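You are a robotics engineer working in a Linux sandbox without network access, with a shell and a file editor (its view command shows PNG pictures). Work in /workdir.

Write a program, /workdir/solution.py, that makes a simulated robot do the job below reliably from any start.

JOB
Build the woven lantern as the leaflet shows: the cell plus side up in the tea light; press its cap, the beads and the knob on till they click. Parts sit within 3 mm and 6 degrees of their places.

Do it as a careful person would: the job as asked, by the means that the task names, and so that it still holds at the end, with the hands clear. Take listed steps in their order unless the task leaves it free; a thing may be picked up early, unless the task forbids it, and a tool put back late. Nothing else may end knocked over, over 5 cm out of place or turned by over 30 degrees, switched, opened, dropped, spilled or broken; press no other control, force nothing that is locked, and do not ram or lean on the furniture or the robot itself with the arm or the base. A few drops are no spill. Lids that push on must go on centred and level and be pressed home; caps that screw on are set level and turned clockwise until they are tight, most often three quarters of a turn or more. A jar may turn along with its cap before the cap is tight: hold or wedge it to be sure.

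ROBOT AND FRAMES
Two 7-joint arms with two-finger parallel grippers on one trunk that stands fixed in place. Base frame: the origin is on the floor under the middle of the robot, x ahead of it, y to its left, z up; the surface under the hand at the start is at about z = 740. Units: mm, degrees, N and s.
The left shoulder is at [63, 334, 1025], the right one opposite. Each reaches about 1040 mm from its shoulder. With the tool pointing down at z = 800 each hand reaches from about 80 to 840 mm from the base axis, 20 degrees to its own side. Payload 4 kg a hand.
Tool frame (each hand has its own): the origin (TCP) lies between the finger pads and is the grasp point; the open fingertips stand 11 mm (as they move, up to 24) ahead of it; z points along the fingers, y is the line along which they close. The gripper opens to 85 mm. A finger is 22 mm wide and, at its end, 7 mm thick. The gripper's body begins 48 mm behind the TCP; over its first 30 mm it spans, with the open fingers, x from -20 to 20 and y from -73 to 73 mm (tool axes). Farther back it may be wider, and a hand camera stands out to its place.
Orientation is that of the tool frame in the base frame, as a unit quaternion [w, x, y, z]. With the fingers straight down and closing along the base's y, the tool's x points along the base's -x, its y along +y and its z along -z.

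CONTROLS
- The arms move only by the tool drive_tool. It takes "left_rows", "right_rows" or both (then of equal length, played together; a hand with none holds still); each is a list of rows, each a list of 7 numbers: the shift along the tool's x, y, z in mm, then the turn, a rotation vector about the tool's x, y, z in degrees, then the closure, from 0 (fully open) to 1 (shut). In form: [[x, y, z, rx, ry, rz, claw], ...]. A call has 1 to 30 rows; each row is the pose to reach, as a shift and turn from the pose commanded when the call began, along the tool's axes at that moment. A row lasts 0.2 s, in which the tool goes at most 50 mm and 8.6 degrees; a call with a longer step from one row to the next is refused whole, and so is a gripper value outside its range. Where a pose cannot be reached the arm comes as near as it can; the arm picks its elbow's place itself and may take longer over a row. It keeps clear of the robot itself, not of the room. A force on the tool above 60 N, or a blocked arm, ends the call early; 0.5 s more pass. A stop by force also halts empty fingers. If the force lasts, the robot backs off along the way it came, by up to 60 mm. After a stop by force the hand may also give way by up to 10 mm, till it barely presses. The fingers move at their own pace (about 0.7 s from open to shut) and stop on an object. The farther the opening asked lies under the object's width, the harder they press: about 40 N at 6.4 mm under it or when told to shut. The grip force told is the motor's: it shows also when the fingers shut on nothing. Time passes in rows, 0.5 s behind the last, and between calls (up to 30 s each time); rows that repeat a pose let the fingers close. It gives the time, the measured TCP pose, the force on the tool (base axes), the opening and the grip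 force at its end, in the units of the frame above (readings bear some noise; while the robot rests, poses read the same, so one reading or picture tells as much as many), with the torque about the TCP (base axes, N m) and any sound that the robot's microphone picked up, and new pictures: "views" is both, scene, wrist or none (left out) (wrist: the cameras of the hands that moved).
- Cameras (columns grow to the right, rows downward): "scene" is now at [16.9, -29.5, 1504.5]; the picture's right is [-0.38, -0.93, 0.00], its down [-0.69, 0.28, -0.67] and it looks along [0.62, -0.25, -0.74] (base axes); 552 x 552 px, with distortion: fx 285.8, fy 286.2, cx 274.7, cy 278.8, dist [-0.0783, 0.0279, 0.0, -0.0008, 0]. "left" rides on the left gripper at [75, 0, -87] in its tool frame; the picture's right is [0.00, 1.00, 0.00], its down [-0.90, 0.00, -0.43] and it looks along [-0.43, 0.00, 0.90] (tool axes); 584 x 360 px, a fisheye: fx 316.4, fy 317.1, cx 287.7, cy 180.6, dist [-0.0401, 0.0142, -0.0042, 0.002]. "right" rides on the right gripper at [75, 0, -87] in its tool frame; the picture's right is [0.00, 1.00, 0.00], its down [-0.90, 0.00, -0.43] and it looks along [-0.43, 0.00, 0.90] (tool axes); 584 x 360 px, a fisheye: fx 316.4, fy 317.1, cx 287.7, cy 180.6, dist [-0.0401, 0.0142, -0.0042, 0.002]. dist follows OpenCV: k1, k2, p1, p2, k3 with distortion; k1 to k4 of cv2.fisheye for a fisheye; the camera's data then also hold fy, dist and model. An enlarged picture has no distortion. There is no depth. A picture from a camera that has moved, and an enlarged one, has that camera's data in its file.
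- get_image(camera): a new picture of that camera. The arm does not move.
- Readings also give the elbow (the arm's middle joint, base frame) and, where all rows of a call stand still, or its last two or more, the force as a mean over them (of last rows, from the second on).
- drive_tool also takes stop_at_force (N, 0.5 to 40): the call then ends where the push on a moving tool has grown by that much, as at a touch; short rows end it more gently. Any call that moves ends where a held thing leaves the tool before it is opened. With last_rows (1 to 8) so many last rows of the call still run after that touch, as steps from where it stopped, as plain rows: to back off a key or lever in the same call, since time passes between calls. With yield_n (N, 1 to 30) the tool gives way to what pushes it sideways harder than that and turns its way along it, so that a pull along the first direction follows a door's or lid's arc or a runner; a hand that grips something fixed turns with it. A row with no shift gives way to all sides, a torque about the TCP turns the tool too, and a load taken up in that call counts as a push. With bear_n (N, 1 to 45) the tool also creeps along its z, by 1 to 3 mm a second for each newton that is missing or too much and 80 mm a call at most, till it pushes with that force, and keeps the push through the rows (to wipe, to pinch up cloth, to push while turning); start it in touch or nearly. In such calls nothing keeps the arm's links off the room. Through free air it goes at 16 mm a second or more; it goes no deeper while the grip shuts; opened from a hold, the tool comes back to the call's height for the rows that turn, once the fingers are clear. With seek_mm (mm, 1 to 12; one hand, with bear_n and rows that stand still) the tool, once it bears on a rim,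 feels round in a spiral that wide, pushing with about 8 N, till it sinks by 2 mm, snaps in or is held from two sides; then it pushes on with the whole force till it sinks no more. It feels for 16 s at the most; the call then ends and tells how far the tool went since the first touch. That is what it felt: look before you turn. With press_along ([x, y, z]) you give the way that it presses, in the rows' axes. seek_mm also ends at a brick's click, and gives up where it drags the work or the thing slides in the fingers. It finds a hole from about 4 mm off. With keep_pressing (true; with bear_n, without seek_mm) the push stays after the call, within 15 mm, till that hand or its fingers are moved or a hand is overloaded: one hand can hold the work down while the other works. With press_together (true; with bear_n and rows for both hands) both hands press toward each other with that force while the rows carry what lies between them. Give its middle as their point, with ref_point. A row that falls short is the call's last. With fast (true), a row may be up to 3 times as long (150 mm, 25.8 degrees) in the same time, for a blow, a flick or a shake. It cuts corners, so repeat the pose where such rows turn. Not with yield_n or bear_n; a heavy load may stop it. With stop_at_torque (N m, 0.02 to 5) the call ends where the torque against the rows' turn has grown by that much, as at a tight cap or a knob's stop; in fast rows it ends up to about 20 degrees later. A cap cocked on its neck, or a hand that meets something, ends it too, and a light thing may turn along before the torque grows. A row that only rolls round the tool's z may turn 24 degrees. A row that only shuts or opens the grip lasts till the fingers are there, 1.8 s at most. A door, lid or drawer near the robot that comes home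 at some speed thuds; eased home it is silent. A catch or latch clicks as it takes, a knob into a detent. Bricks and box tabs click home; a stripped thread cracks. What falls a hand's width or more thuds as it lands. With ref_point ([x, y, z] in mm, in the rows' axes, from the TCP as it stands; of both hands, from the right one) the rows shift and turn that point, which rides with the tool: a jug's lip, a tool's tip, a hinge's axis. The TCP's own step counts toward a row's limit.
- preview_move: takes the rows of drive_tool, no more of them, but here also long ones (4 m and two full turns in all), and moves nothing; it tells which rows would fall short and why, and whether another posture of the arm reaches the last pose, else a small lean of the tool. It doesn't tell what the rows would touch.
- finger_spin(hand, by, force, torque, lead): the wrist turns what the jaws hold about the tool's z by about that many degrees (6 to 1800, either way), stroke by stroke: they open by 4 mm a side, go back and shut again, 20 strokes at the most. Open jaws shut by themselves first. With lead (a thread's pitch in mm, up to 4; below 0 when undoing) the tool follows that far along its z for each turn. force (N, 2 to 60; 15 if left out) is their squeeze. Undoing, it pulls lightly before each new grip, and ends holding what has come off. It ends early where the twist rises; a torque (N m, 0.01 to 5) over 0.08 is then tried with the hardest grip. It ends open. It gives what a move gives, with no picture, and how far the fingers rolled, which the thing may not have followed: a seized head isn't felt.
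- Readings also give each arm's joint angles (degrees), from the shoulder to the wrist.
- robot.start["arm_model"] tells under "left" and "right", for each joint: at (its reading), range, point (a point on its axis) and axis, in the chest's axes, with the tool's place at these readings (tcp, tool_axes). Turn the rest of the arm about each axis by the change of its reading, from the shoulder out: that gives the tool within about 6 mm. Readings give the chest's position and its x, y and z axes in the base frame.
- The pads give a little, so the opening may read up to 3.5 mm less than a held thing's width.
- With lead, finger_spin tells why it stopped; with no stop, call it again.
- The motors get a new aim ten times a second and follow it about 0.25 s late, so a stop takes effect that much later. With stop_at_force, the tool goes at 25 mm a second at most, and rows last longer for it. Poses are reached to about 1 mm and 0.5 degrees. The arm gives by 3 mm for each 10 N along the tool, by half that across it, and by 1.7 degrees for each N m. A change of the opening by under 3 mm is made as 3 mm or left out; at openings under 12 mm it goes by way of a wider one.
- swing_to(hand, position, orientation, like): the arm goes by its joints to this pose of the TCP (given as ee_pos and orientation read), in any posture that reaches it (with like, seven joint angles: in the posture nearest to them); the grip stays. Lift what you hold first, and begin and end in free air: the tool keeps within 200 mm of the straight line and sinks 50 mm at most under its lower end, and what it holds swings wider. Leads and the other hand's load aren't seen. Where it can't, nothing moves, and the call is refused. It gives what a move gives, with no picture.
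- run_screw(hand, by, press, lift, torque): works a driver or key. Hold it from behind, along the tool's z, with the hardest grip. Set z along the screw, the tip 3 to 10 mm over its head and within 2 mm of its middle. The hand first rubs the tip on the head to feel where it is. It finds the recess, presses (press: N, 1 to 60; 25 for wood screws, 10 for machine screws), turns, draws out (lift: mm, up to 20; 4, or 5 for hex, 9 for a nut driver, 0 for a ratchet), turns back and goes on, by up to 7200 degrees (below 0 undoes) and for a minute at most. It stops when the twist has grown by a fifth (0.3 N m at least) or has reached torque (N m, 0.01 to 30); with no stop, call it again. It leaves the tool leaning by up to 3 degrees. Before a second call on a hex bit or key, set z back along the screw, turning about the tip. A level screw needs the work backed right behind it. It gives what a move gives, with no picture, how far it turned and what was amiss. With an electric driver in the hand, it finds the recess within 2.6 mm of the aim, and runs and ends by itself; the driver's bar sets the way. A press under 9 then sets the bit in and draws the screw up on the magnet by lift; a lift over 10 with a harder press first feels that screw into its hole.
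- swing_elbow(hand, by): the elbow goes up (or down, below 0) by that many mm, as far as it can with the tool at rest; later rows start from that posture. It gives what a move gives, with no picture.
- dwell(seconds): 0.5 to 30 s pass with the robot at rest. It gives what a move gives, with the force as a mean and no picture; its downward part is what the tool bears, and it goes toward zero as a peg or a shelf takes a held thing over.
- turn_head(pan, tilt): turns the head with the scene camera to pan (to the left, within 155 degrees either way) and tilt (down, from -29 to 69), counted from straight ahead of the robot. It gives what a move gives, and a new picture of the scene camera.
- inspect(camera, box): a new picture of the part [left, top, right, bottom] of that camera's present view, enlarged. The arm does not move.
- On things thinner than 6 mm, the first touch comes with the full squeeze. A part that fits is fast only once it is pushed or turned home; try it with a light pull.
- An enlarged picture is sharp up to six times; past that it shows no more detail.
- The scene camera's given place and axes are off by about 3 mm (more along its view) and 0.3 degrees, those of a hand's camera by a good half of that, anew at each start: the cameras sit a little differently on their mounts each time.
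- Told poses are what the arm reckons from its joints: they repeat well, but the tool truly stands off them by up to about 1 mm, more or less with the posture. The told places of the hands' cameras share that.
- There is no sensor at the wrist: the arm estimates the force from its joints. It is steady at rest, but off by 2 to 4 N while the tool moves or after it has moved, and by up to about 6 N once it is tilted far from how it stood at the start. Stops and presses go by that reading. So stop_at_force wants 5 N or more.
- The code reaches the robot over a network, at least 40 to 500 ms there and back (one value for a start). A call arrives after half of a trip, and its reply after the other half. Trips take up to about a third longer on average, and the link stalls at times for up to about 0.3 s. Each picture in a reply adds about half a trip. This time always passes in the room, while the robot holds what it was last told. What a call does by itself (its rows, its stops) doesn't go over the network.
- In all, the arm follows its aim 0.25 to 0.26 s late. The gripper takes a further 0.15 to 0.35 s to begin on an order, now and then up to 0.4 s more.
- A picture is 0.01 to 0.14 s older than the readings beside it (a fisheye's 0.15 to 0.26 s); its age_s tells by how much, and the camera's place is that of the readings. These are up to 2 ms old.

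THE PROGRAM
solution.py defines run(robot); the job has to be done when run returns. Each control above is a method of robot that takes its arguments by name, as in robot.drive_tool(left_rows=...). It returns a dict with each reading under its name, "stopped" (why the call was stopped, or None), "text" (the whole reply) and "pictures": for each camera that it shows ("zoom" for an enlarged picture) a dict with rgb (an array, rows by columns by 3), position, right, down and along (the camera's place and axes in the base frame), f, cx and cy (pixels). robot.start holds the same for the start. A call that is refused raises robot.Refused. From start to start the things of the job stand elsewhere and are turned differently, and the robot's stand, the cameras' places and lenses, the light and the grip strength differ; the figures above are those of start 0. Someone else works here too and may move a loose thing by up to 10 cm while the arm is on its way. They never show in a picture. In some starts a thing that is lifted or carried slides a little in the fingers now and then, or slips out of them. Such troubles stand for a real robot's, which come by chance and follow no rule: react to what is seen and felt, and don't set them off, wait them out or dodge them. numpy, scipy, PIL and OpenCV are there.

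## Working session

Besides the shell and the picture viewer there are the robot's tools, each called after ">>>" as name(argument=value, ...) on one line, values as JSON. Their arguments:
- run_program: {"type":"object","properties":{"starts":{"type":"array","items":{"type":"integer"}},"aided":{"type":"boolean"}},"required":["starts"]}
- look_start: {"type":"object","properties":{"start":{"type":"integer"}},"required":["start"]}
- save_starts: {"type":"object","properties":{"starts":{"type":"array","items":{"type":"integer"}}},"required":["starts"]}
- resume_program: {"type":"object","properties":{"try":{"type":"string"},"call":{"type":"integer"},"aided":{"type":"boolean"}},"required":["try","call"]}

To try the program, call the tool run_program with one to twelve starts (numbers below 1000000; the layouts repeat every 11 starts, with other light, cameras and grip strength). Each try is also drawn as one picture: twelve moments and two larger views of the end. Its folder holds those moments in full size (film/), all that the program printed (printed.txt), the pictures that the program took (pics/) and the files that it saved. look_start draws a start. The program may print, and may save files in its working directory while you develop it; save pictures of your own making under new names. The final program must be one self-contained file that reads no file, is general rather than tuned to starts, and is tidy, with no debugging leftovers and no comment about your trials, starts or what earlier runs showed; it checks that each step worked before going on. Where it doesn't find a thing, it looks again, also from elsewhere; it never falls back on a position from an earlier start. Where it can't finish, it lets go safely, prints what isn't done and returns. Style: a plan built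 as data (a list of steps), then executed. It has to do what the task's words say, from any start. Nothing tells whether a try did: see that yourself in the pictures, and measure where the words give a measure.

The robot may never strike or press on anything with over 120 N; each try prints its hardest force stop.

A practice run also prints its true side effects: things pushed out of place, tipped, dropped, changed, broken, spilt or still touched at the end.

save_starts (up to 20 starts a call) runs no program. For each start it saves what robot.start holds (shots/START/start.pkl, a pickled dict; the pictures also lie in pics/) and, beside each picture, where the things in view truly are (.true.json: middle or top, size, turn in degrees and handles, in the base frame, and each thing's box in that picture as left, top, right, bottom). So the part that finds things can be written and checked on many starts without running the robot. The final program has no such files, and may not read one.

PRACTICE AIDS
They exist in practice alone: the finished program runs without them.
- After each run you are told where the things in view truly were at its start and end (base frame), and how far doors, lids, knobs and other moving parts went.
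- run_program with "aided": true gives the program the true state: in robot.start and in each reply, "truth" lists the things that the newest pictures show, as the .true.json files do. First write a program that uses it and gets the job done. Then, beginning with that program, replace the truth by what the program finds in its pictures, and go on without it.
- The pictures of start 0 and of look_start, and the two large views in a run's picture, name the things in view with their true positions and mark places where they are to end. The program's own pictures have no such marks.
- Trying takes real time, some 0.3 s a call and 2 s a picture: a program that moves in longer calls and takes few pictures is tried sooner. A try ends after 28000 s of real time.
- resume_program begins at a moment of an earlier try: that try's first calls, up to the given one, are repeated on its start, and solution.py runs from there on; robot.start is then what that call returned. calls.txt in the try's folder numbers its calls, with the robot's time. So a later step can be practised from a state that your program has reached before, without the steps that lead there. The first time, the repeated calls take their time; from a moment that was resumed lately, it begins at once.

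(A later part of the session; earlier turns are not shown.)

```bash
cd /workdir && cat src/30_vision.py src/50_survey.py
```

```text
# ---------------------------------------------------------------- pictures and fitting

class View:
    """A picture with its camera. mount corrects the camera's told pose; fingers are shapes that block its view."""

    def __init__(self, picture, mount=np.eye(4), fingers=()):
        self.fingers = list(fingers)
        self.rgb = np.ascontiguousarray(picture["rgb"], np.uint8)
        self.told = pose(picture["position"])
        axes = np.column_stack([picture["right"], picture["down"], picture["along"]])
        self.told[:3, :3] = Rotation.from_matrix(axes).as_matrix()
        self.camera = self.told @ mount
        self.focal = np.array([picture["f"], picture.get("fy") or picture["f"]])
        self.centre = np.array([picture["cx"], picture["cy"]])
        self.model, self.dist = picture.get("model"), picture.get("dist")
        self._slopes = {}

    @property
    def eye(self):
        return self.camera[:3, 3]

    def project(self, points):
        local = (np.asarray(points, float) - self.eye) @ self.camera[:3, :3]
        flat = local[..., :2] / np.maximum(local[..., 2:], 1e-3)
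        if self.model:
            r, k = np.maximum(norm(flat)[..., None], 1e-9), self.dist
            if self.model == "fisheye":
                t = np.arctan(r)
                flat = flat * t * (1 + k[0] * t ** 2 + k[1] * t ** 4 + k[2] * t ** 6 + k[3] * t ** 8) / r
            else:
                flat = flat * (1 + k[0] * r ** 2 + k[1] * r ** 4)
        return flat * self.focal + self.centre

    def contains(self, pixels, border=3):
        size = np.array(self.rgb.shape[1::-1])
        return ((pixels >= border) & (pixels <= size - 1 - border)).all(axis=-1)

    def slopes(self, blur):
        """The gradients of the three colours along columns and rows, scaled so that a step gives its height."""
        if blur not in self._slopes:
            tones = cv2.GaussianBlur(self.rgb.astype(np.float32), (0, 0), blur)
            gain = np.sqrt(2 * np.pi * (blur ** 2 + 1)) / 8 * 140 / (40 + tones.mean(axis=2, keepdims=True))
            self._slopes[blur] = [(cv2.Sobel(tones, cv2.CV_32F, *way) * gain).astype(np.float32)
                                  for way in ((1, 0), (0, 1))]
        return self._slopes[blur]

    def normals(self, points, tangents):
        along = unit(self.project(points + 0.1 * tangents) - self.project(points))
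        return np.column_stack([-along[:, 1], along[:, 0]])

    def edge_score(self, pixels, normals, blur):
        """How much the picture looks like an edge with these normals at these pixels, from 0 to 1."""
        gx, gy = (sample(g, pixels) for g in self.slopes(blur))
        nx, ny = normals[:, :1].astype(np.float32), normals[:, 1:].astype(np.float32)
        step = (norm(gx * nx + gy * ny) - 1.5 * norm(gy * nx - gx * ny)).clip(0)
        return step / (step + 30)

    def match(self, points, tangents, reach):
        """For each model edge point, the nearest clear edge along its normal: pixels, normals, weights."""
        pixels, normals = self.project(points), self.normals(points, tangents)
        along = np.column_stack([normals[:, 1], -normals[:, 0]])
        offsets = np.arange(-reach - 1, reach + 1.1, 0.5)
        profile = 0
        for aside in (-2, 0, 2):
            where = (pixels + aside * along)[:, None] + offsets[:, None] * normals[:, None]
            gx, gy = (sample(g, where, cv2.INTER_CUBIC) for g in self.slopes(1.0))
            profile = profile + (gx * normals[:, None, :1] + gy * normals[:, None, 1:]) / 3
        step = norm(profile)
        before, here, after = step[:, :-4], step[:, 2:-2], step[:, 4:]
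        peak = (here >= step[:, 1:-3]) & (here > step[:, 3:-1]) & (here > 10)
        merit = peak * here / (here + 40) * np.exp(-0.5 * (offsets[2:-2] / (0.7 * reach)) ** 2)
        index = np.arange(len(points)), merit.argmax(axis=1)
        a, b, c = before[index], here[index], after[index]
        found = offsets[2:-2][index[1]] + np.clip(0.5 * (c - a) / np.maximum(2 * b - a - c, 1e-6), -0.5, 0.5)
        return pixels + found[:, None] * normals, normals, (merit[index] > 0) * b / (b + 40)


def sample(image, pixels, method=cv2.INTER_LINEAR):
    pixels = np.clip(pixels, -1e4, 1e4).astype(np.float32)
    return cv2.remap(image, pixels[..., 0], pixels[..., 1], method)


def visible_edges(shape, T, view, others=()):
    """The edge points and directions of a shape at T, in its own frame, that nothing hides in this view."""
    eye = apply(inv(T), view.eye)
    points, tangents = shape.edges(eye)
    world = apply(T, points)
    shown = view.contains(view.project(world)) & ~shape.hides(points, eye, -0.15)
    shown &= norm(np.cross(tangents, unit(eye - points))) > 0.12
    shown &= ~Assembly([*others, *view.fingers]).hides(world, view.eye, 0.3)
    return points[shown], tangents[shown]


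def moved(T, change):
    return T @ pose(change[:3], change[3:])


def search_pose(shape, posed, spread, views, others):
    """The change of the guessed pose, within about twice the spread, that puts most edges on edges."""
    clouds, guess = [], posed(np.zeros(6))
    for view in views:
        points, tangents = visible_edges(shape, guess, view, others)
        thin = slice(None, None, len(points) // 160 + 1)
        points, tangents = points[thin], tangents[thin]
        if len(points):
            pixels = view.project(apply(guess, points))
            rates = np.array([view.project(apply(posed(0.1 * axis), points)) - pixels
                              for axis in np.eye(6)]) / 0.1
            clouds.append((view, pixels, view.normals(apply(guess, points), tangents @ guess[:3, :3].T), rates))
    if not clouds:
        return np.zeros(6)
    gain = np.sqrt(np.mean(np.concatenate([norm(c[3]) ** 2 for c in clouds], axis=1), axis=1)) + 1e-6
    changes = RANDOM.uniform(-2, 2, (4000, 6)) * spread
    changes[:800] *= 0.4
    for blur, keep, copies in ((3.0, 60, 25), (2.0, 30, 30), (1.5, 15, 30), (1.0, 1, 0)):
        score = sum(view.edge_score(pixels + np.tensordot(changes, rates, 1), normals, blur).sum(axis=1)
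                    for view, pixels, normals, rates in clouds)
        score *= 1 - 0.01 * ((changes / np.maximum(spread, 1e-6)) ** 2).sum(axis=1)
        best = changes[np.argsort(-score)[:keep]]
        scatter = RANDOM.normal(size=(keep * copies, 6)) * np.minimum(0.5 * spread, 0.8 * blur / gain)
        changes = np.vstack([best, np.repeat(best, copies, axis=0) + scatter])
    return changes[0]


def misfit(view, points, match):
    """Weighted, softly limited distances in pixels of projected points from their matched edges."""
    pixels, normals, weights = match
    gap = ((view.project(points) - pixels) * normals).sum(axis=1)
    return weights * np.sign(gap) * np.sqrt(np.log1p(gap ** 2))


def agreement(view, points, tangents):
    """Which model edge points have an edge of the picture close by."""
    if not len(points):
        return np.zeros(0, bool)
    pixels, _, weights = view.match(points, tangents, 4)
    slack = np.maximum(1.2, 0.25 * view.focal[0] / norm(points - view.eye))
    return (weights > 0.25) & (norm(pixels - view.project(points)) < slack)


def fit(shape, guess, spread, views, others=(), pivot=None):
    """The pose of a shape near a guess, and the share of its edges that the pictures bear out.

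    spread tells how unsure the guess is along and about the axes of the pivot (if none, the shape's own);
    others are the shapes that may hide it."""
    pivot = guess if pivot is None else pivot
    from_pivot = inv(pivot) @ guess

    def posed(values):
        return moved(pivot, values) @ from_pivot

    spread = np.array(spread, float)
    free = spread > 0
    change = search_pose(shape, posed, spread, views, others)
    for reach in (6, 4, 3):
        T = posed(change)
        edges = [(view, *visible_edges(shape, T, view, others)) for view in views]
        edges = [edge for edge in edges if len(edge[1])]
        if sum(len(points) for _, points, _ in edges) < 12:
            return guess, 0.0
        matches = [view.match(apply(T, points), tangents @ T[:3, :3].T, reach) for view, points, tangents in edges]

        def residuals(values):
            change[free] = values
            U = posed(change)
            return np.concatenate([values / spread[free]] + [
                0.5 * misfit(view, apply(U, points), match) for (view, points, _), match in zip(edges, matches)])

        change[free] = least_squares(residuals, change[free], x_scale=spread[free], max_nfev=15).x
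    T = posed(change)
    borne = [agreement(view, apply(T, points), tangents @ T[:3, :3].T) for view, points, tangents in edges]
    return T, float(np.concatenate(borne).mean())


# ---------------------------------------------------------------- finding things on the table

def colour_maps(rgb, grey):
    """How much each pixel looks like each material, given the colour of the dark table top."""
    tones = cv2.GaussianBlur(rgb.astype(np.float32), (0, 0), 0.6) / grey.mean()
    cast = (grey / grey.mean()) ** (1 - 0.55 * ramp(tones.mean(axis=2, keepdims=True), 1.0, 2.5))
    tones = (tones / cast).astype(np.float32)
    hue, _, value = cv2.split(cv2.cvtColor(tones, cv2.COLOR_RGB2HSV))
    tint = np.ptp(tones, axis=2) / (value + 0.25)
    hue = wrap(hue - 120) + 120
    ground = np.maximum(cv2.morphologyEx(cv2.blur(value, (9, 9)), cv2.MORPH_OPEN, np.ones((45, 45))), 0.8)

    def band(low, high, soft):
        return ramp(hue, low - soft, low) * ramp(hue, high + soft, high)

    return {
        "table": ramp(tint, 0.24, 0.14) * ramp(value, 2.0, 1.7),
        "white": ramp(tint, 0.2, 0.12) * ramp(value / ground, 1.4, 1.8),
        "pale": ramp(tint, 0.2, 0.12) * ramp(value, 1.3, 1.7) * ramp(ground, 1.6, 2.2),
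        "plain": ramp(tint, 0.18, 0.1),
        "wood": band(24, 50, 10) * ramp(tint, 0.1, 0.2),
        "gold": band(38, 56, 8) * ramp(tint, 0.3, 0.45),
        "straw": band(46, 72, 8) * ramp(tint, 0.04, 0.1),
        "red": band(-20, 6, 8) * ramp(tint, 0.25, 0.45),
        "blue": band(200, 235, 15) * ramp(tint, 0.2, 0.35),
        "dark": ramp(value, 1.9, 1.2),
    }


def disc(outer, inner=0.0):
    return lambda x, y: (np.hypot(x, y) <= outer) & (np.hypot(x, y) >= inner)


def block(half_x, half_y, at_x=0.0, at_y=0.0):
    """A rectangle, or its mirror images about both axes."""
    return lambda x, y: (np.abs(np.abs(x) - at_x) <= half_x) & (np.abs(np.abs(y) - at_y) <= half_y)


def border(half_x, half_y, width):
    return lambda x, y: block(half_x + width, half_y + width)(x, y) & ~block(half_x, half_y)(x, y)


# What a thing shows from above: its period of turn (0 if round) and layers of (height, material, outline).
LOOKS = {
    "base": (90, [(26, "wood", block(56, 56)), (26, "dark", block(4, 4, 46, 46)), (20, "free", border(68, 68, 5)),
                  (24, "solid", border(50, 50, 7))]),
    "frame": (90, [(8, "wood", border(33, 33, 23)), (8, "free", block(28, 28)), (8, "free", border(60, 60, 4)),
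                   (7, "solid", border(52, 52, 4))]),
    "post rack": (90, [(17, "solid", block(42, 42)), (17, "free", border(49, 49, 5)), (18, "wood", block(42, 42)),
                       (110, "solid", block(5, 5, 27, 27)), (110, "free", border(40, 40, 8))]),
    "card rack": (180, [(20, "solid", block(56, 128)), (20, "free", border(64, 133, 5)), (21, "wood", block(56, 128)),
                         (20, "solid", border(55, 124, 5))]),
    "tea light": (0, [(13, "white", disc(16, 6)), (8, "free", disc(27, 22)), (20, "plain", disc(4)),
                      (8, "solid", disc(17, 7))]),
    "cap": (0, [(11, "white", disc(17, 9)), (8, "free", disc(27, 22)), (20, "wood", disc(3))]),
    "cell": (0, [(19, "plain", disc(10)), (4, "wood", disc(17, 14)), (4, "free", disc(26, 21)), (4, "solid", disc(17))]),
    "shade": (0, [(69, "straw", disc(28, 25)), (68, "solid", disc(28, 25)), (68, "free", disc(37, 32))]),
    "bead": (0, [(8, "gold", disc(7.5)), (8, "free", disc(16, 12)), (8, "solid", disc(7.5))]),
    "knob": (0, [(10, "red", disc(9.5)), (10, "free", disc(19, 15)), (10, "solid", disc(9.5))]),
}


class Survey:
    """Maps of the table, made from wide pictures of the right hand's camera."""

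    CELL = 2.0

    def __init__(self, views, unhidden, shoulder):
        self.views, self.unhidden = views, unhidden
        self.xs = shoulder[0] + np.arange(160, 840, self.CELL)
        self.ys = shoulder[1] + np.arange(-580, 400, self.CELL)
        self.colours = []
        for view in views:
            tones = view.rgb[unhidden > 0.5].astype(np.float32)
            low, high = np.percentile(tones.sum(axis=1), [15, 50])
            grey = np.median(tones[(tones.sum(axis=1) >= low) & (tones.sum(axis=1) <= high)], axis=0)
            self.colours.append(colour_maps(view.rgb, grey))
        self._layers = {}

    def seen(self, points, material):
        """How much these points look like a material; "free" if any view shows the table through them."""
        if material == "solid":
            return 1 - self.seen(points, "free")
        total, weight = np.zeros(points.shape[:-1], np.float32), 1e-12
        for view, colours in zip(self.views, self.colours):
            pixels = view.project(points)
            shown = sample(self.unhidden, pixels)
            if material == "free":
                total = np.maximum(total, shown * sample(colours["table"], pixels))
            else:
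                steep = shown * unit(view.eye - points)[..., 2] ** 16
                total, weight = total + steep * sample(colours[material], pixels), weight + steep
        return total if material == "free" else (total / weight).astype(np.float32)

    def layer(self, height, material):
        if (height, material) not in self._layers:
            points = np.stack(np.meshgrid(self.xs, self.ys, [TABLE + height], indexing="ij"), axis=-1)[:, :, 0]
            self._layers[height, material] = self.seen(points, material)
        return self._layers[height, material]

    def find(self, name, least=0.55):
        """The places on the table that look like this thing, as (score, pose), the best first."""
        period, layers = LOOKS[name]
        x, y = np.meshgrid(*[np.arange(-160, 161, self.CELL)] * 2, indexing="ij")
        best = best_yaw = np.zeros((len(self.xs), len(self.ys)))
        for yaw in np.arange(0, period or 1, 3.0):
            c, s = np.cos(np.radians(yaw)), np.sin(np.radians(yaw))
            shares = []
            for height, material, outline in layers:
                kernel = outline(c * x + s * y, c * y - s * x).astype(np.float32)
                shares.append(cv2.filter2D(self.layer(height, material), -1, kernel / kernel.sum(),
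                                           borderType=cv2.BORDER_CONSTANT))
            score = np.exp(np.log(np.clip(shares, 1e-3, 1)).mean(axis=0))
            best, best_yaw = np.maximum(best, score), np.where(score > best, yaw, best_yaw)
        best = cv2.GaussianBlur(best, (0, 0), 0.6)
        found = []
        while best.max() > least and len(found) < 8:
            i, j = np.unravel_index(best.argmax(), best.shape)
            found.append((float(best[i, j]), pose((self.xs[i], self.ys[j], TABLE), (0, 0, best_yaw[i, j]))))
            cv2.circle(best, (int(j), int(i)), 25 if period else 8, 0, -1)
        return found

    def card_in(self, slot):
        """The kind and colour of the card that stands in this slot of the rack, or None."""
        rims = {"panel": [(x, 0, 103) for x in range(-36, 37, 6)],
                "arch": [(47 * np.sin(a), 0, 11 + 47 * np.cos(a)) for a in np.linspace(-1, 1, 13)]}
        scores = {}
        for kind, rim in rims.items():
            points = apply(slot, np.array(rim) + np.arange(-3, 3.1, 1.0)[:, None, None] * (0, 1, 0))
            pixels = [view.project(points) for view in self.views]
            near = sorted((k for k in range(len(pixels)) if sample(self.unhidden, pixels[k]).min() > 0.5),
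                          key=lambda k: norm(self.views[k].eye - slot[:3, 3]))[:4]
            for colour in ("red", "blue"):
                scores[kind, colour] = min((sample(self.colours[k][colour], pixels[k]).max(axis=0).mean()
                                            for k in near), default=0)
        best = max(scores, key=lambda key: scores[key] + 0.2 * (key[0] == "panel"))
        note('   slot', slot[:2, 3].round(), best, np.round(list(scores.values()), 2))  #DEV
        return best if scores[best] > 0.3 else None

    @cached_property
    def heights(self):
        """How high things stand on each cell of the map, at the most."""
        levels = np.array([5, 12, 20, 30, 45, 60, 75, 90, 105, 120, 135, 150, 170, 190, 210])
        solid = np.array([self.layer(level, "solid") > 0.5 for level in levels[:-1]])
        grounded = solid & (solid.cumsum(axis=0) >= 0.7 * np.arange(1, len(levels))[:, None, None])
        return (grounded * levels[1:, None, None]).max(axis=0).astype(np.float32)

    def cells(self, points):
        """The columns and rows of the map that lie under these points."""
        return (np.asarray(points)[..., 1::-1] - (self.ys[0], self.xs[0])) / self.CELL


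def unhidden_pixels(hand):
    """1 where the hand's camera sees past its own open fingers."""
    lens = hand.lens
    lens.camera = hand.camera_on_tool
    mask = np.ones(lens.rgb.shape[:2], np.float32)
    for s in (-1, 1):
        for ys, zs, half in (((41, 58), (-30, 12), 12), ((0, 78), (-70, -44), 21), ((36, 78), (-50, -25), 21)):
            corners = [(x, s * y, z) for x in (-half, half) for y in np.linspace(*ys, 5) for z in zs]
            cv2.fillConvexPoly(mask, cv2.convexHull(lens.project(corners).astype(np.int32)), 0)
    return cv2.erode(mask, np.ones((17, 17)), borderValue=0)
```

```bash
cd /workdir && cat dev/hooks.py dev/build.sh dev/x_drop.py dev/t_locate.py dev/core.py dev/ed.py dev/lg.sh
```

```text
import pickle as _pk, os as _os, time as _tm
from PIL import Image as _Im
np.set_printoptions(precision=2, suppress=True, linewidth=200)
_S = dict(n=0, t=0, calls=0)
RESUME = None
ONLY = None
def p6(T): return np.r_[T[:3, 3], turn_of(T)].round(2)
def note(*a):
    with open('log.txt', 'a') as f: print('%4d %4.0f' % (_S['calls'], _S['t']), *a, file=f)
def devread(hand, reply):
    _S['t'] = reply['time']; _S['j'] = reply[hand.side + '_joint angles']
    for l in reply['text'].split('\n'):
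        if not l.startswith(('time', 'left_', 'right_', 'chest', 'head pan', 'right joints allow', 'left joints allow')):
            note('    >', l[:60] if 'changed by as much' in l else l[:300])
def show(tag, views, items, others=()):
    ims = []
    for view in views:
        im = view.rgb.copy()
        for shape, T in items:
            p, t = visible_edges(shape, T, view, others)
            if not len(p): continue
            ok = agreement(view, apply(T, p), t @ T[:3, :3].T)
            for (u, v), k in zip(view.project(apply(T, p)), ok):
                cv2.circle(im, (int(u * 16), int(v * 16)), 14, (0, 255, 0) if k else (255, 0, 255), -1, cv2.LINE_AA, 4)
        c = np.zeros((584, 584, 3), 'u1'); c[:im.shape[0], :im.shape[1]] = im[:584, :584]
        ims.append(c)
    _S['n'] += 1
    name = 'o%03d_%s' % (_S['n'], tag.replace(' ', '_'))
    _Im.fromarray(np.hstack(ims)).save(name + '.jpg', quality=90)
def _mk(cls, d):
    o = cls.__new__(cls); o.__dict__.update(d); return o
class _P(_pk.Pickler):
    def persistent_id(self, o):
        if isinstance(o, (Kind, Shape, type)):
            for k, v in globals().items():
                if v is o and (not isinstance(o, type) or o.__module__ == Kind.__module__): return ('g', k)
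        if type(o).__name__ == '_Counted': return ('robot',)
        if isinstance(o, View): return ('view', {k: v for k, v in o.__dict__.items() if k != '_slopes'})
        if isinstance(o, Survey):
            if not hasattr(o, '_name'):
                o._name = 'sv%d.pkl' % _S['calls']
            if not _os.path.exists(o._name):
                with open(o._name, 'wb') as f: _P(f).dump((o.views, o.unhidden, (o.xs[0] - 160, o.ys[0] + 580)))
            return ('survey', o._name)
class _U(_pk.Unpickler):
    def persistent_load(self, p):
        if p[0] == 'g': return globals()[p[1]]
        if p[0] == 'robot': return _S.get('robot')
        if p[0] == 'view': return _mk(View, dict({'fingers': []}, **p[1], _slopes={}))
        return Survey(*_U(open(_S['folder'] + '/' + p[1], 'rb')).load())
def checkpoint(b, step):
    name = step if isinstance(step, str) else 'ck%d' % PLAN.index(step)
    with open(name + '.pkl', 'wb') as f: _P(f).dump((b, _S['calls']))
def restore(robot, folder, k):
    _S['robot'], _S['folder'] = robot, folder
    b, _S['calls'] = _U(open(f'{folder}/{k if isinstance(k, str) else "ck%d" % k}.pkl', 'rb')).load()
    return b
class _Counted:
    def __init__(self, robot): self._r = robot
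    def __getattr__(self, name):
        v = getattr(self._r, name)
        if name in ('start', 'Refused'): return v
        def call(**k):
            _S['calls'] += 1
            r = v(**k)
            if name == 'drive_tool':
                side = 'right' if 'right_rows' in k else 'left'
                with open('moves.txt', 'a') as f: print(_S['calls'], side[0], len(k[side + '_rows']), np.round(k[side + '_rows'][-1], 2).tolist(), {a: b for a, b in k.items() if 'rows' not in a}, r[side + '_ee_pos'], r[side + '_contact_force'], r[side + '_width'], r[side + '_joint angles'], file=f)
            return r
        return call
def resume(robot):
    robot = _Counted(robot)
    if RESUME:
        builder, steps = restore(robot, *RESUME), PLAN[RESUME[1]:]
    else:
        builder, steps = Builder(robot), PLAN
    return builder, ([s for s in steps if PLAN.index(s) in ONLY] if ONLY else steps)
#!/bin/sh
cd /workdir; cat src/[0-9]*.py "$@" > solution.py; python3 -m py_compile solution.py
import json as _js
_NAMES = {'tea light': 'tea light body', 'cell': 'coin cell', 'cap': 'flame cap', 'shade': 'shade', 'post': 'post', 'panel': 'woven panel', 'frame': 'frame', 'bead': 'bead', 'arch': 'card arch', 'knob': 'knob'}
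def _things(r):
    t = r['truth']; return t['things'] if isinstance(t, dict) else t
def run(robot):
    b, _ = resume(robot); hand = b.hand
    rnd = np.random.default_rng(int(abs(hand.pose[:3, 3]).sum() * 10))
    b.prepare()
    seen = {}
    pic0 = Hand.picture
    def picture(self):
        r = self.robot.get_image(camera=self.side)
        for x in _things(r): seen[x['name'], tuple(x['centre'])] = x
        return View(r['pictures'][self.side], self.mount)
    Hand.picture = picture
    for name in ('cell', 'bead on the far right post', 'knob', 'tea light', 'cap', 'red arch', 'far right post', 'right panel', 'near left post', 'shade', 'blue arch', 'far panel', 'frame'):
        step = STEPS[name]; note('STEP', name)
        try:
            ok = False
            for part in b.bench.candidates(step, hand.shoulder)[:2]:
                if ok := b.take(part, lambda _: 0): break
            if not ok: note('not taken'); continue
            b.go(b.aloft(hand.aim))
            if step.kind in (BEAD, KNOB): b.go(shift(z=30) @ hand.aim)
            goal = b.aloft(at(hand.aim, (*apply(b.bench.base, step.place[:3])[:2], hand.aim[2, 3])))
            n = int(norm(goal[:3, 3] - hand.aim[:3, 3]) / 35) + 1; k = rnd.integers(-1, max(n - 2, 0))
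            rows = [[*map(float, (inv(hand.aim) @ between(hand.aim, goal, max(0, min(i, n)) / n))[:3, 3]), 0, 0, 0, 1 - (hand.opening if i < k else min(85, step.kind.width + 6)) / 85] for i in range(-1, n + 3)]
            b.lost = b.load; P0 = b.lost.corners.mean(axis=0)
            hand.opening = step.kind.width + 6
            hand.read(hand.robot.drive_tool(right_rows=rows)); hand.aim = hand.pose
            b.lost.pose = between(b.lost.pose, b.load.pose, min(1, (k + 2.5) / n)); b.held = None
            seen.clear(); b.look_around()
            tag = 'drop_' + name.replace(' ', '_')
            checkpoint(b, tag); _js.dump(list(seen.values()), open(tag + '.json', 'w'))
            P = b.lost.corners.mean(axis=0)
            c = sorted((x for x in seen.values() if (step.colour + ' ' + _NAMES[step.kind.name]).strip() in x['name']), key=lambda x: norm(np.array(x['centre'][:2]) - P[:2]) + 300 * (x['tilt'] == 0 and step.kind in (POST, PANEL, BEAD)))
            note('DROP', name, P.round(), [(x['centre'], x['yaw'], x['tilt'], x['foot_top_z']) for x in c[:1]])
        except Trouble as t: note('TROUBLE', t); b.held = None
exec(open('/workdir/dev/core.py').read())
note=lambda *a:None
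ORDER=('cell', 'bead on the far right post', 'knob', 'tea light', 'cap', 'red arch', 'far right post', 'right panel', 'near left post', 'shade', 'blue arch', 'far panel', 'frame')
def cases(starts,only=None):
    for s in starts:
        F=f'/workdir/runs/028_start{s}'
        for name in ORDER:
            tag='drop_'+name.replace(' ','_')
            if os.path.exists(f'{F}/{tag}.pkl') and (not only or STEPS[name].kind.name in only):
                yield s,name,restore(None,F,tag),json.load(open(f'{F}/{tag}.json'))
def known_of(b,name):
    loose=[p.thing for n in ('frame','shade','cap','tea light') if n!=name for p in b.bench.candidates(STEPS[n],0)[:1]]
    for sh,_ in b.bench.obstacles():
        if not hasattr(sh,'hulls'): sh.hulls=[sh.corners]
    return b.bench.obstacles()+loose
if __name__=='__main__':
  for s,name,b,truth in cases(map(int,sys.argv[1].split(',')),sys.argv[2:]):
    t=time.time(); kind=b.lost.kind; known=known_of(b,name)
    E=Evidence(b.bench.survey,b.lost,known,b.bench.table); t1=time.time()
    found=likely_poses(E,kind.shape); c=(kind.shape.corners.min(0)+kind.shape.corners.max(0))/2
    out=[]
    for q,T in found[:2 if kind.period else 1]:
        views=sorted(b.bench.survey.views,key=lambda v:norm(v.eye-(60,0,0)-T[:3,3])-1000*sample(b.bench.survey.unhidden,v.project(apply(T,c))[None,None])[0,0])[:3]
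        T,e=how_it_lies(kind,T,views,known); out.append('%.2f %.2f %d %d %d t%d'%(q,e,*apply(T,c),lean_of(T)))
    print(name[:14],f's{s}',' | '.join(out),'%.0fs'%(time.time()-t),flush=True)
import glob,json,sys,time
from PIL import Image
for _f in sorted(glob.glob('/workdir/src/[0-9]*.py')): exec(compile(open(_f).read(),_f,'exec'))
note=lambda *a:print(*a)
show=devread=lambda *a,**k:None
np.set_printoptions(precision=2,suppress=True,linewidth=170)
def loadpic(path):
    path=path.replace('.png','')
    d=json.load(open(path+'.json'))
    d['rgb']=np.array(Image.open(path+'.png').convert('RGB'))
    return d
def rundir(run): return glob.glob(f'/workdir/runs/{run:03d}_*')[0]
def V(run,n,mount=np.eye(4)):
    return View(loadpic(glob.glob(rundir(run)+f'/pics/{n:03d}_*.png')[0]),mount)
def overlay(view,items,others=(),sc=1):
    im=cv2.resize(view.rgb,None,fx=sc,fy=sc,interpolation=cv2.INTER_CUBIC)
    for shape,T in items:
        p,t=visible_edges(shape,T,view,others)
        if not len(p): continue
        ok=agreement(view,apply(T,p),t@T[:3,:3].T)
        for (u,v),k in zip(view.project(apply(T,p)),ok):
            cv2.circle(im,(int(((u+.5)*sc-.5)*16),int(((v+.5)*sc-.5)*16)),16,(0,255,0) if k else (255,0,255),-1,cv2.LINE_AA,4)
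    return im
def save(ims,cols,out='/tmp/m.png',sc=1):
    if sc!=1: ims=[cv2.resize(i,None,fx=sc,fy=sc,interpolation=cv2.INTER_AREA if sc<1 else cv2.INTER_CUBIC) for i in ims]
    h=max(i.shape[0] for i in ims);w=max(i.shape[1] for i in ims)
    W=np.zeros((h*((len(ims)+cols-1)//cols),w*cols,3),'u1')
    for k,i in enumerate(ims): W[h*(k//cols):h*(k//cols)+i.shape[0],w*(k%cols):w*(k%cols)+i.shape[1]]=i
    Image.fromarray(W).save(out)
def rect(view,o,ex,ey,hx,hy,s,grid=10,gamma=1):
    o,ex,ey=map(lambda a:np.array(a,float),(o,ex,ey))
    a,b=np.meshgrid(np.arange(-hx*s,hx*s+1)/s,-np.arange(-hy*s,hy*s+1)/s)
    im=sample(view.rgb,view.project(o+a[...,None]*ex+b[...,None]*ey),cv2.INTER_CUBIC)
    im=(255*(im/255.)**gamma).astype('u1')
    ov=im.copy()
    if grid:
        for g in np.arange(-(hx//grid)*grid,hx+.1,grid): cv2.line(ov,(int((g+hx)*s),0),(int((g+hx)*s),9999),(0,255,255),1)
        for g in np.arange(-(hy//grid)*grid,hy+.1,grid): cv2.line(ov,(0,int((hy-g)*s)),(9999,int((hy-g)*s)),(0,255,255),1)
        im=cv2.addWeighted(im,.7,ov,.3,0)
        for g in np.arange(-(hx//grid)*grid,hx+.1,grid): cv2.putText(im,'%g'%g,(int((g+hx)*s),12),0,.4,(0,255,0))
        for g in np.arange(-(hy//grid)*grid,hy+.1,grid): cv2.putText(im,'%g'%g,(0,int((hy-g)*s)),0,.4,(0,255,0))
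    return im
def p6(T): return np.r_[T[:3,3],turn_of(T)].round(2)
M0=pose((-.70,.42,1.45),(-.11,-.045,0))
def fitdims(make,dims,T,views,dof=(0,1),others=(),reaches=(8,5,3,3)):
    x=np.r_[np.zeros(len(dof)),dims].astype(float);n=len(dof)
    def TT(x):
        c=np.zeros(6);c[list(dof)]=x[:n];return moved(T,c)
    for reach in reaches:
        s=make(*x[n:]);U=TT(x);data=[]
        for v in views:
            eye=apply(inv(U),v.eye);p,t=s.edges(eye);w=apply(U,p)
            k=v.contains(v.project(w))&~s.hides(p,eye,-.15)
            for o,W in others: k&=~o.hides(apply(inv(W),w),apply(inv(W),v.eye),.3)
            data.append((v,eye,k,v.match(w[k],t[k]@U[:3,:3].T,reach)))
        def res(y):
            s=make(*y[n:]);return np.concatenate([misfit(v,apply(TT(y),s.edges(eye)[0][k]),m) for v,eye,k,m in data]+[(y-x)*.05])
        x=least_squares(res,x,diff_step=None,jac=lambda y:np.array([(res(y+.01*e)-res(y))/.01 for e in np.eye(len(y))]).T,max_nfev=10).x
    print(p6(TT(x)),x[n:]);return make(*x[n:]),TT(x)

import pickle,os
exec(open('/workdir/dev/hooks.py').read())
note=lambda *a:print(*a)
def ck(folder,k=None):
    if k is None: k=max(int(f.split('ck')[-1][:-4]) for f in glob.glob(folder+'/ck*.pkl'))
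    return restore(None,folder,k)
def pics(folder,what='zoom'):
    b=ck(folder); out=[]
    for f in sorted(glob.glob(folder+f'/pics/*_{what}.png'),key=lambda f:int(os.path.basename(f).split('_')[0])):
        p=loadpic(f); left=p['position'][1]>0 and p['along'][2]>-.6
        v=View(p,(b.watcher if left else b.hand).mount); v.left=left; v.name=os.path.basename(f); out.append(v)
    return out
def mosaic(sv,z=0):
    P=np.stack(np.meshgrid(sv.xs,sv.ys,[TABLE+z],indexing='ij'),-1)[:,:,0]; t=0;w=1e-12
    for v in sv.views:
        px=v.project(P); s=(sample(sv.unhidden,px)*unit(v.eye-P)[...,2]**40)[...,None]; t=t+s*sample(v.rgb,px); w=w+s
    return (t/w).astype('u1')[::-1,::-1]
def grey(a,m=1): return np.dstack([(255*np.clip(a/m,0,1)).astype('u1')[::-1,::-1]]*3)
def sub(p,*pairs):
    s=open(p).read()
    for a,b in zip(pairs[::2],pairs[1::2]):
        if isinstance(a,tuple):
            i=s.index(a[0]); j=s.index(a[1],i) if a[1] else len(s); s=s[:i]+b+s[j:]
        else:
            assert a in s,a; s=s.replace(a,b)
    open(p,'w').write(s)
#!/bin/sh
# compact log
sed -E 's/ +/ /g; s/\[ /[/g; s/ \]/]/g' "$@" | grep -v 'stopped in row.*changed'
```

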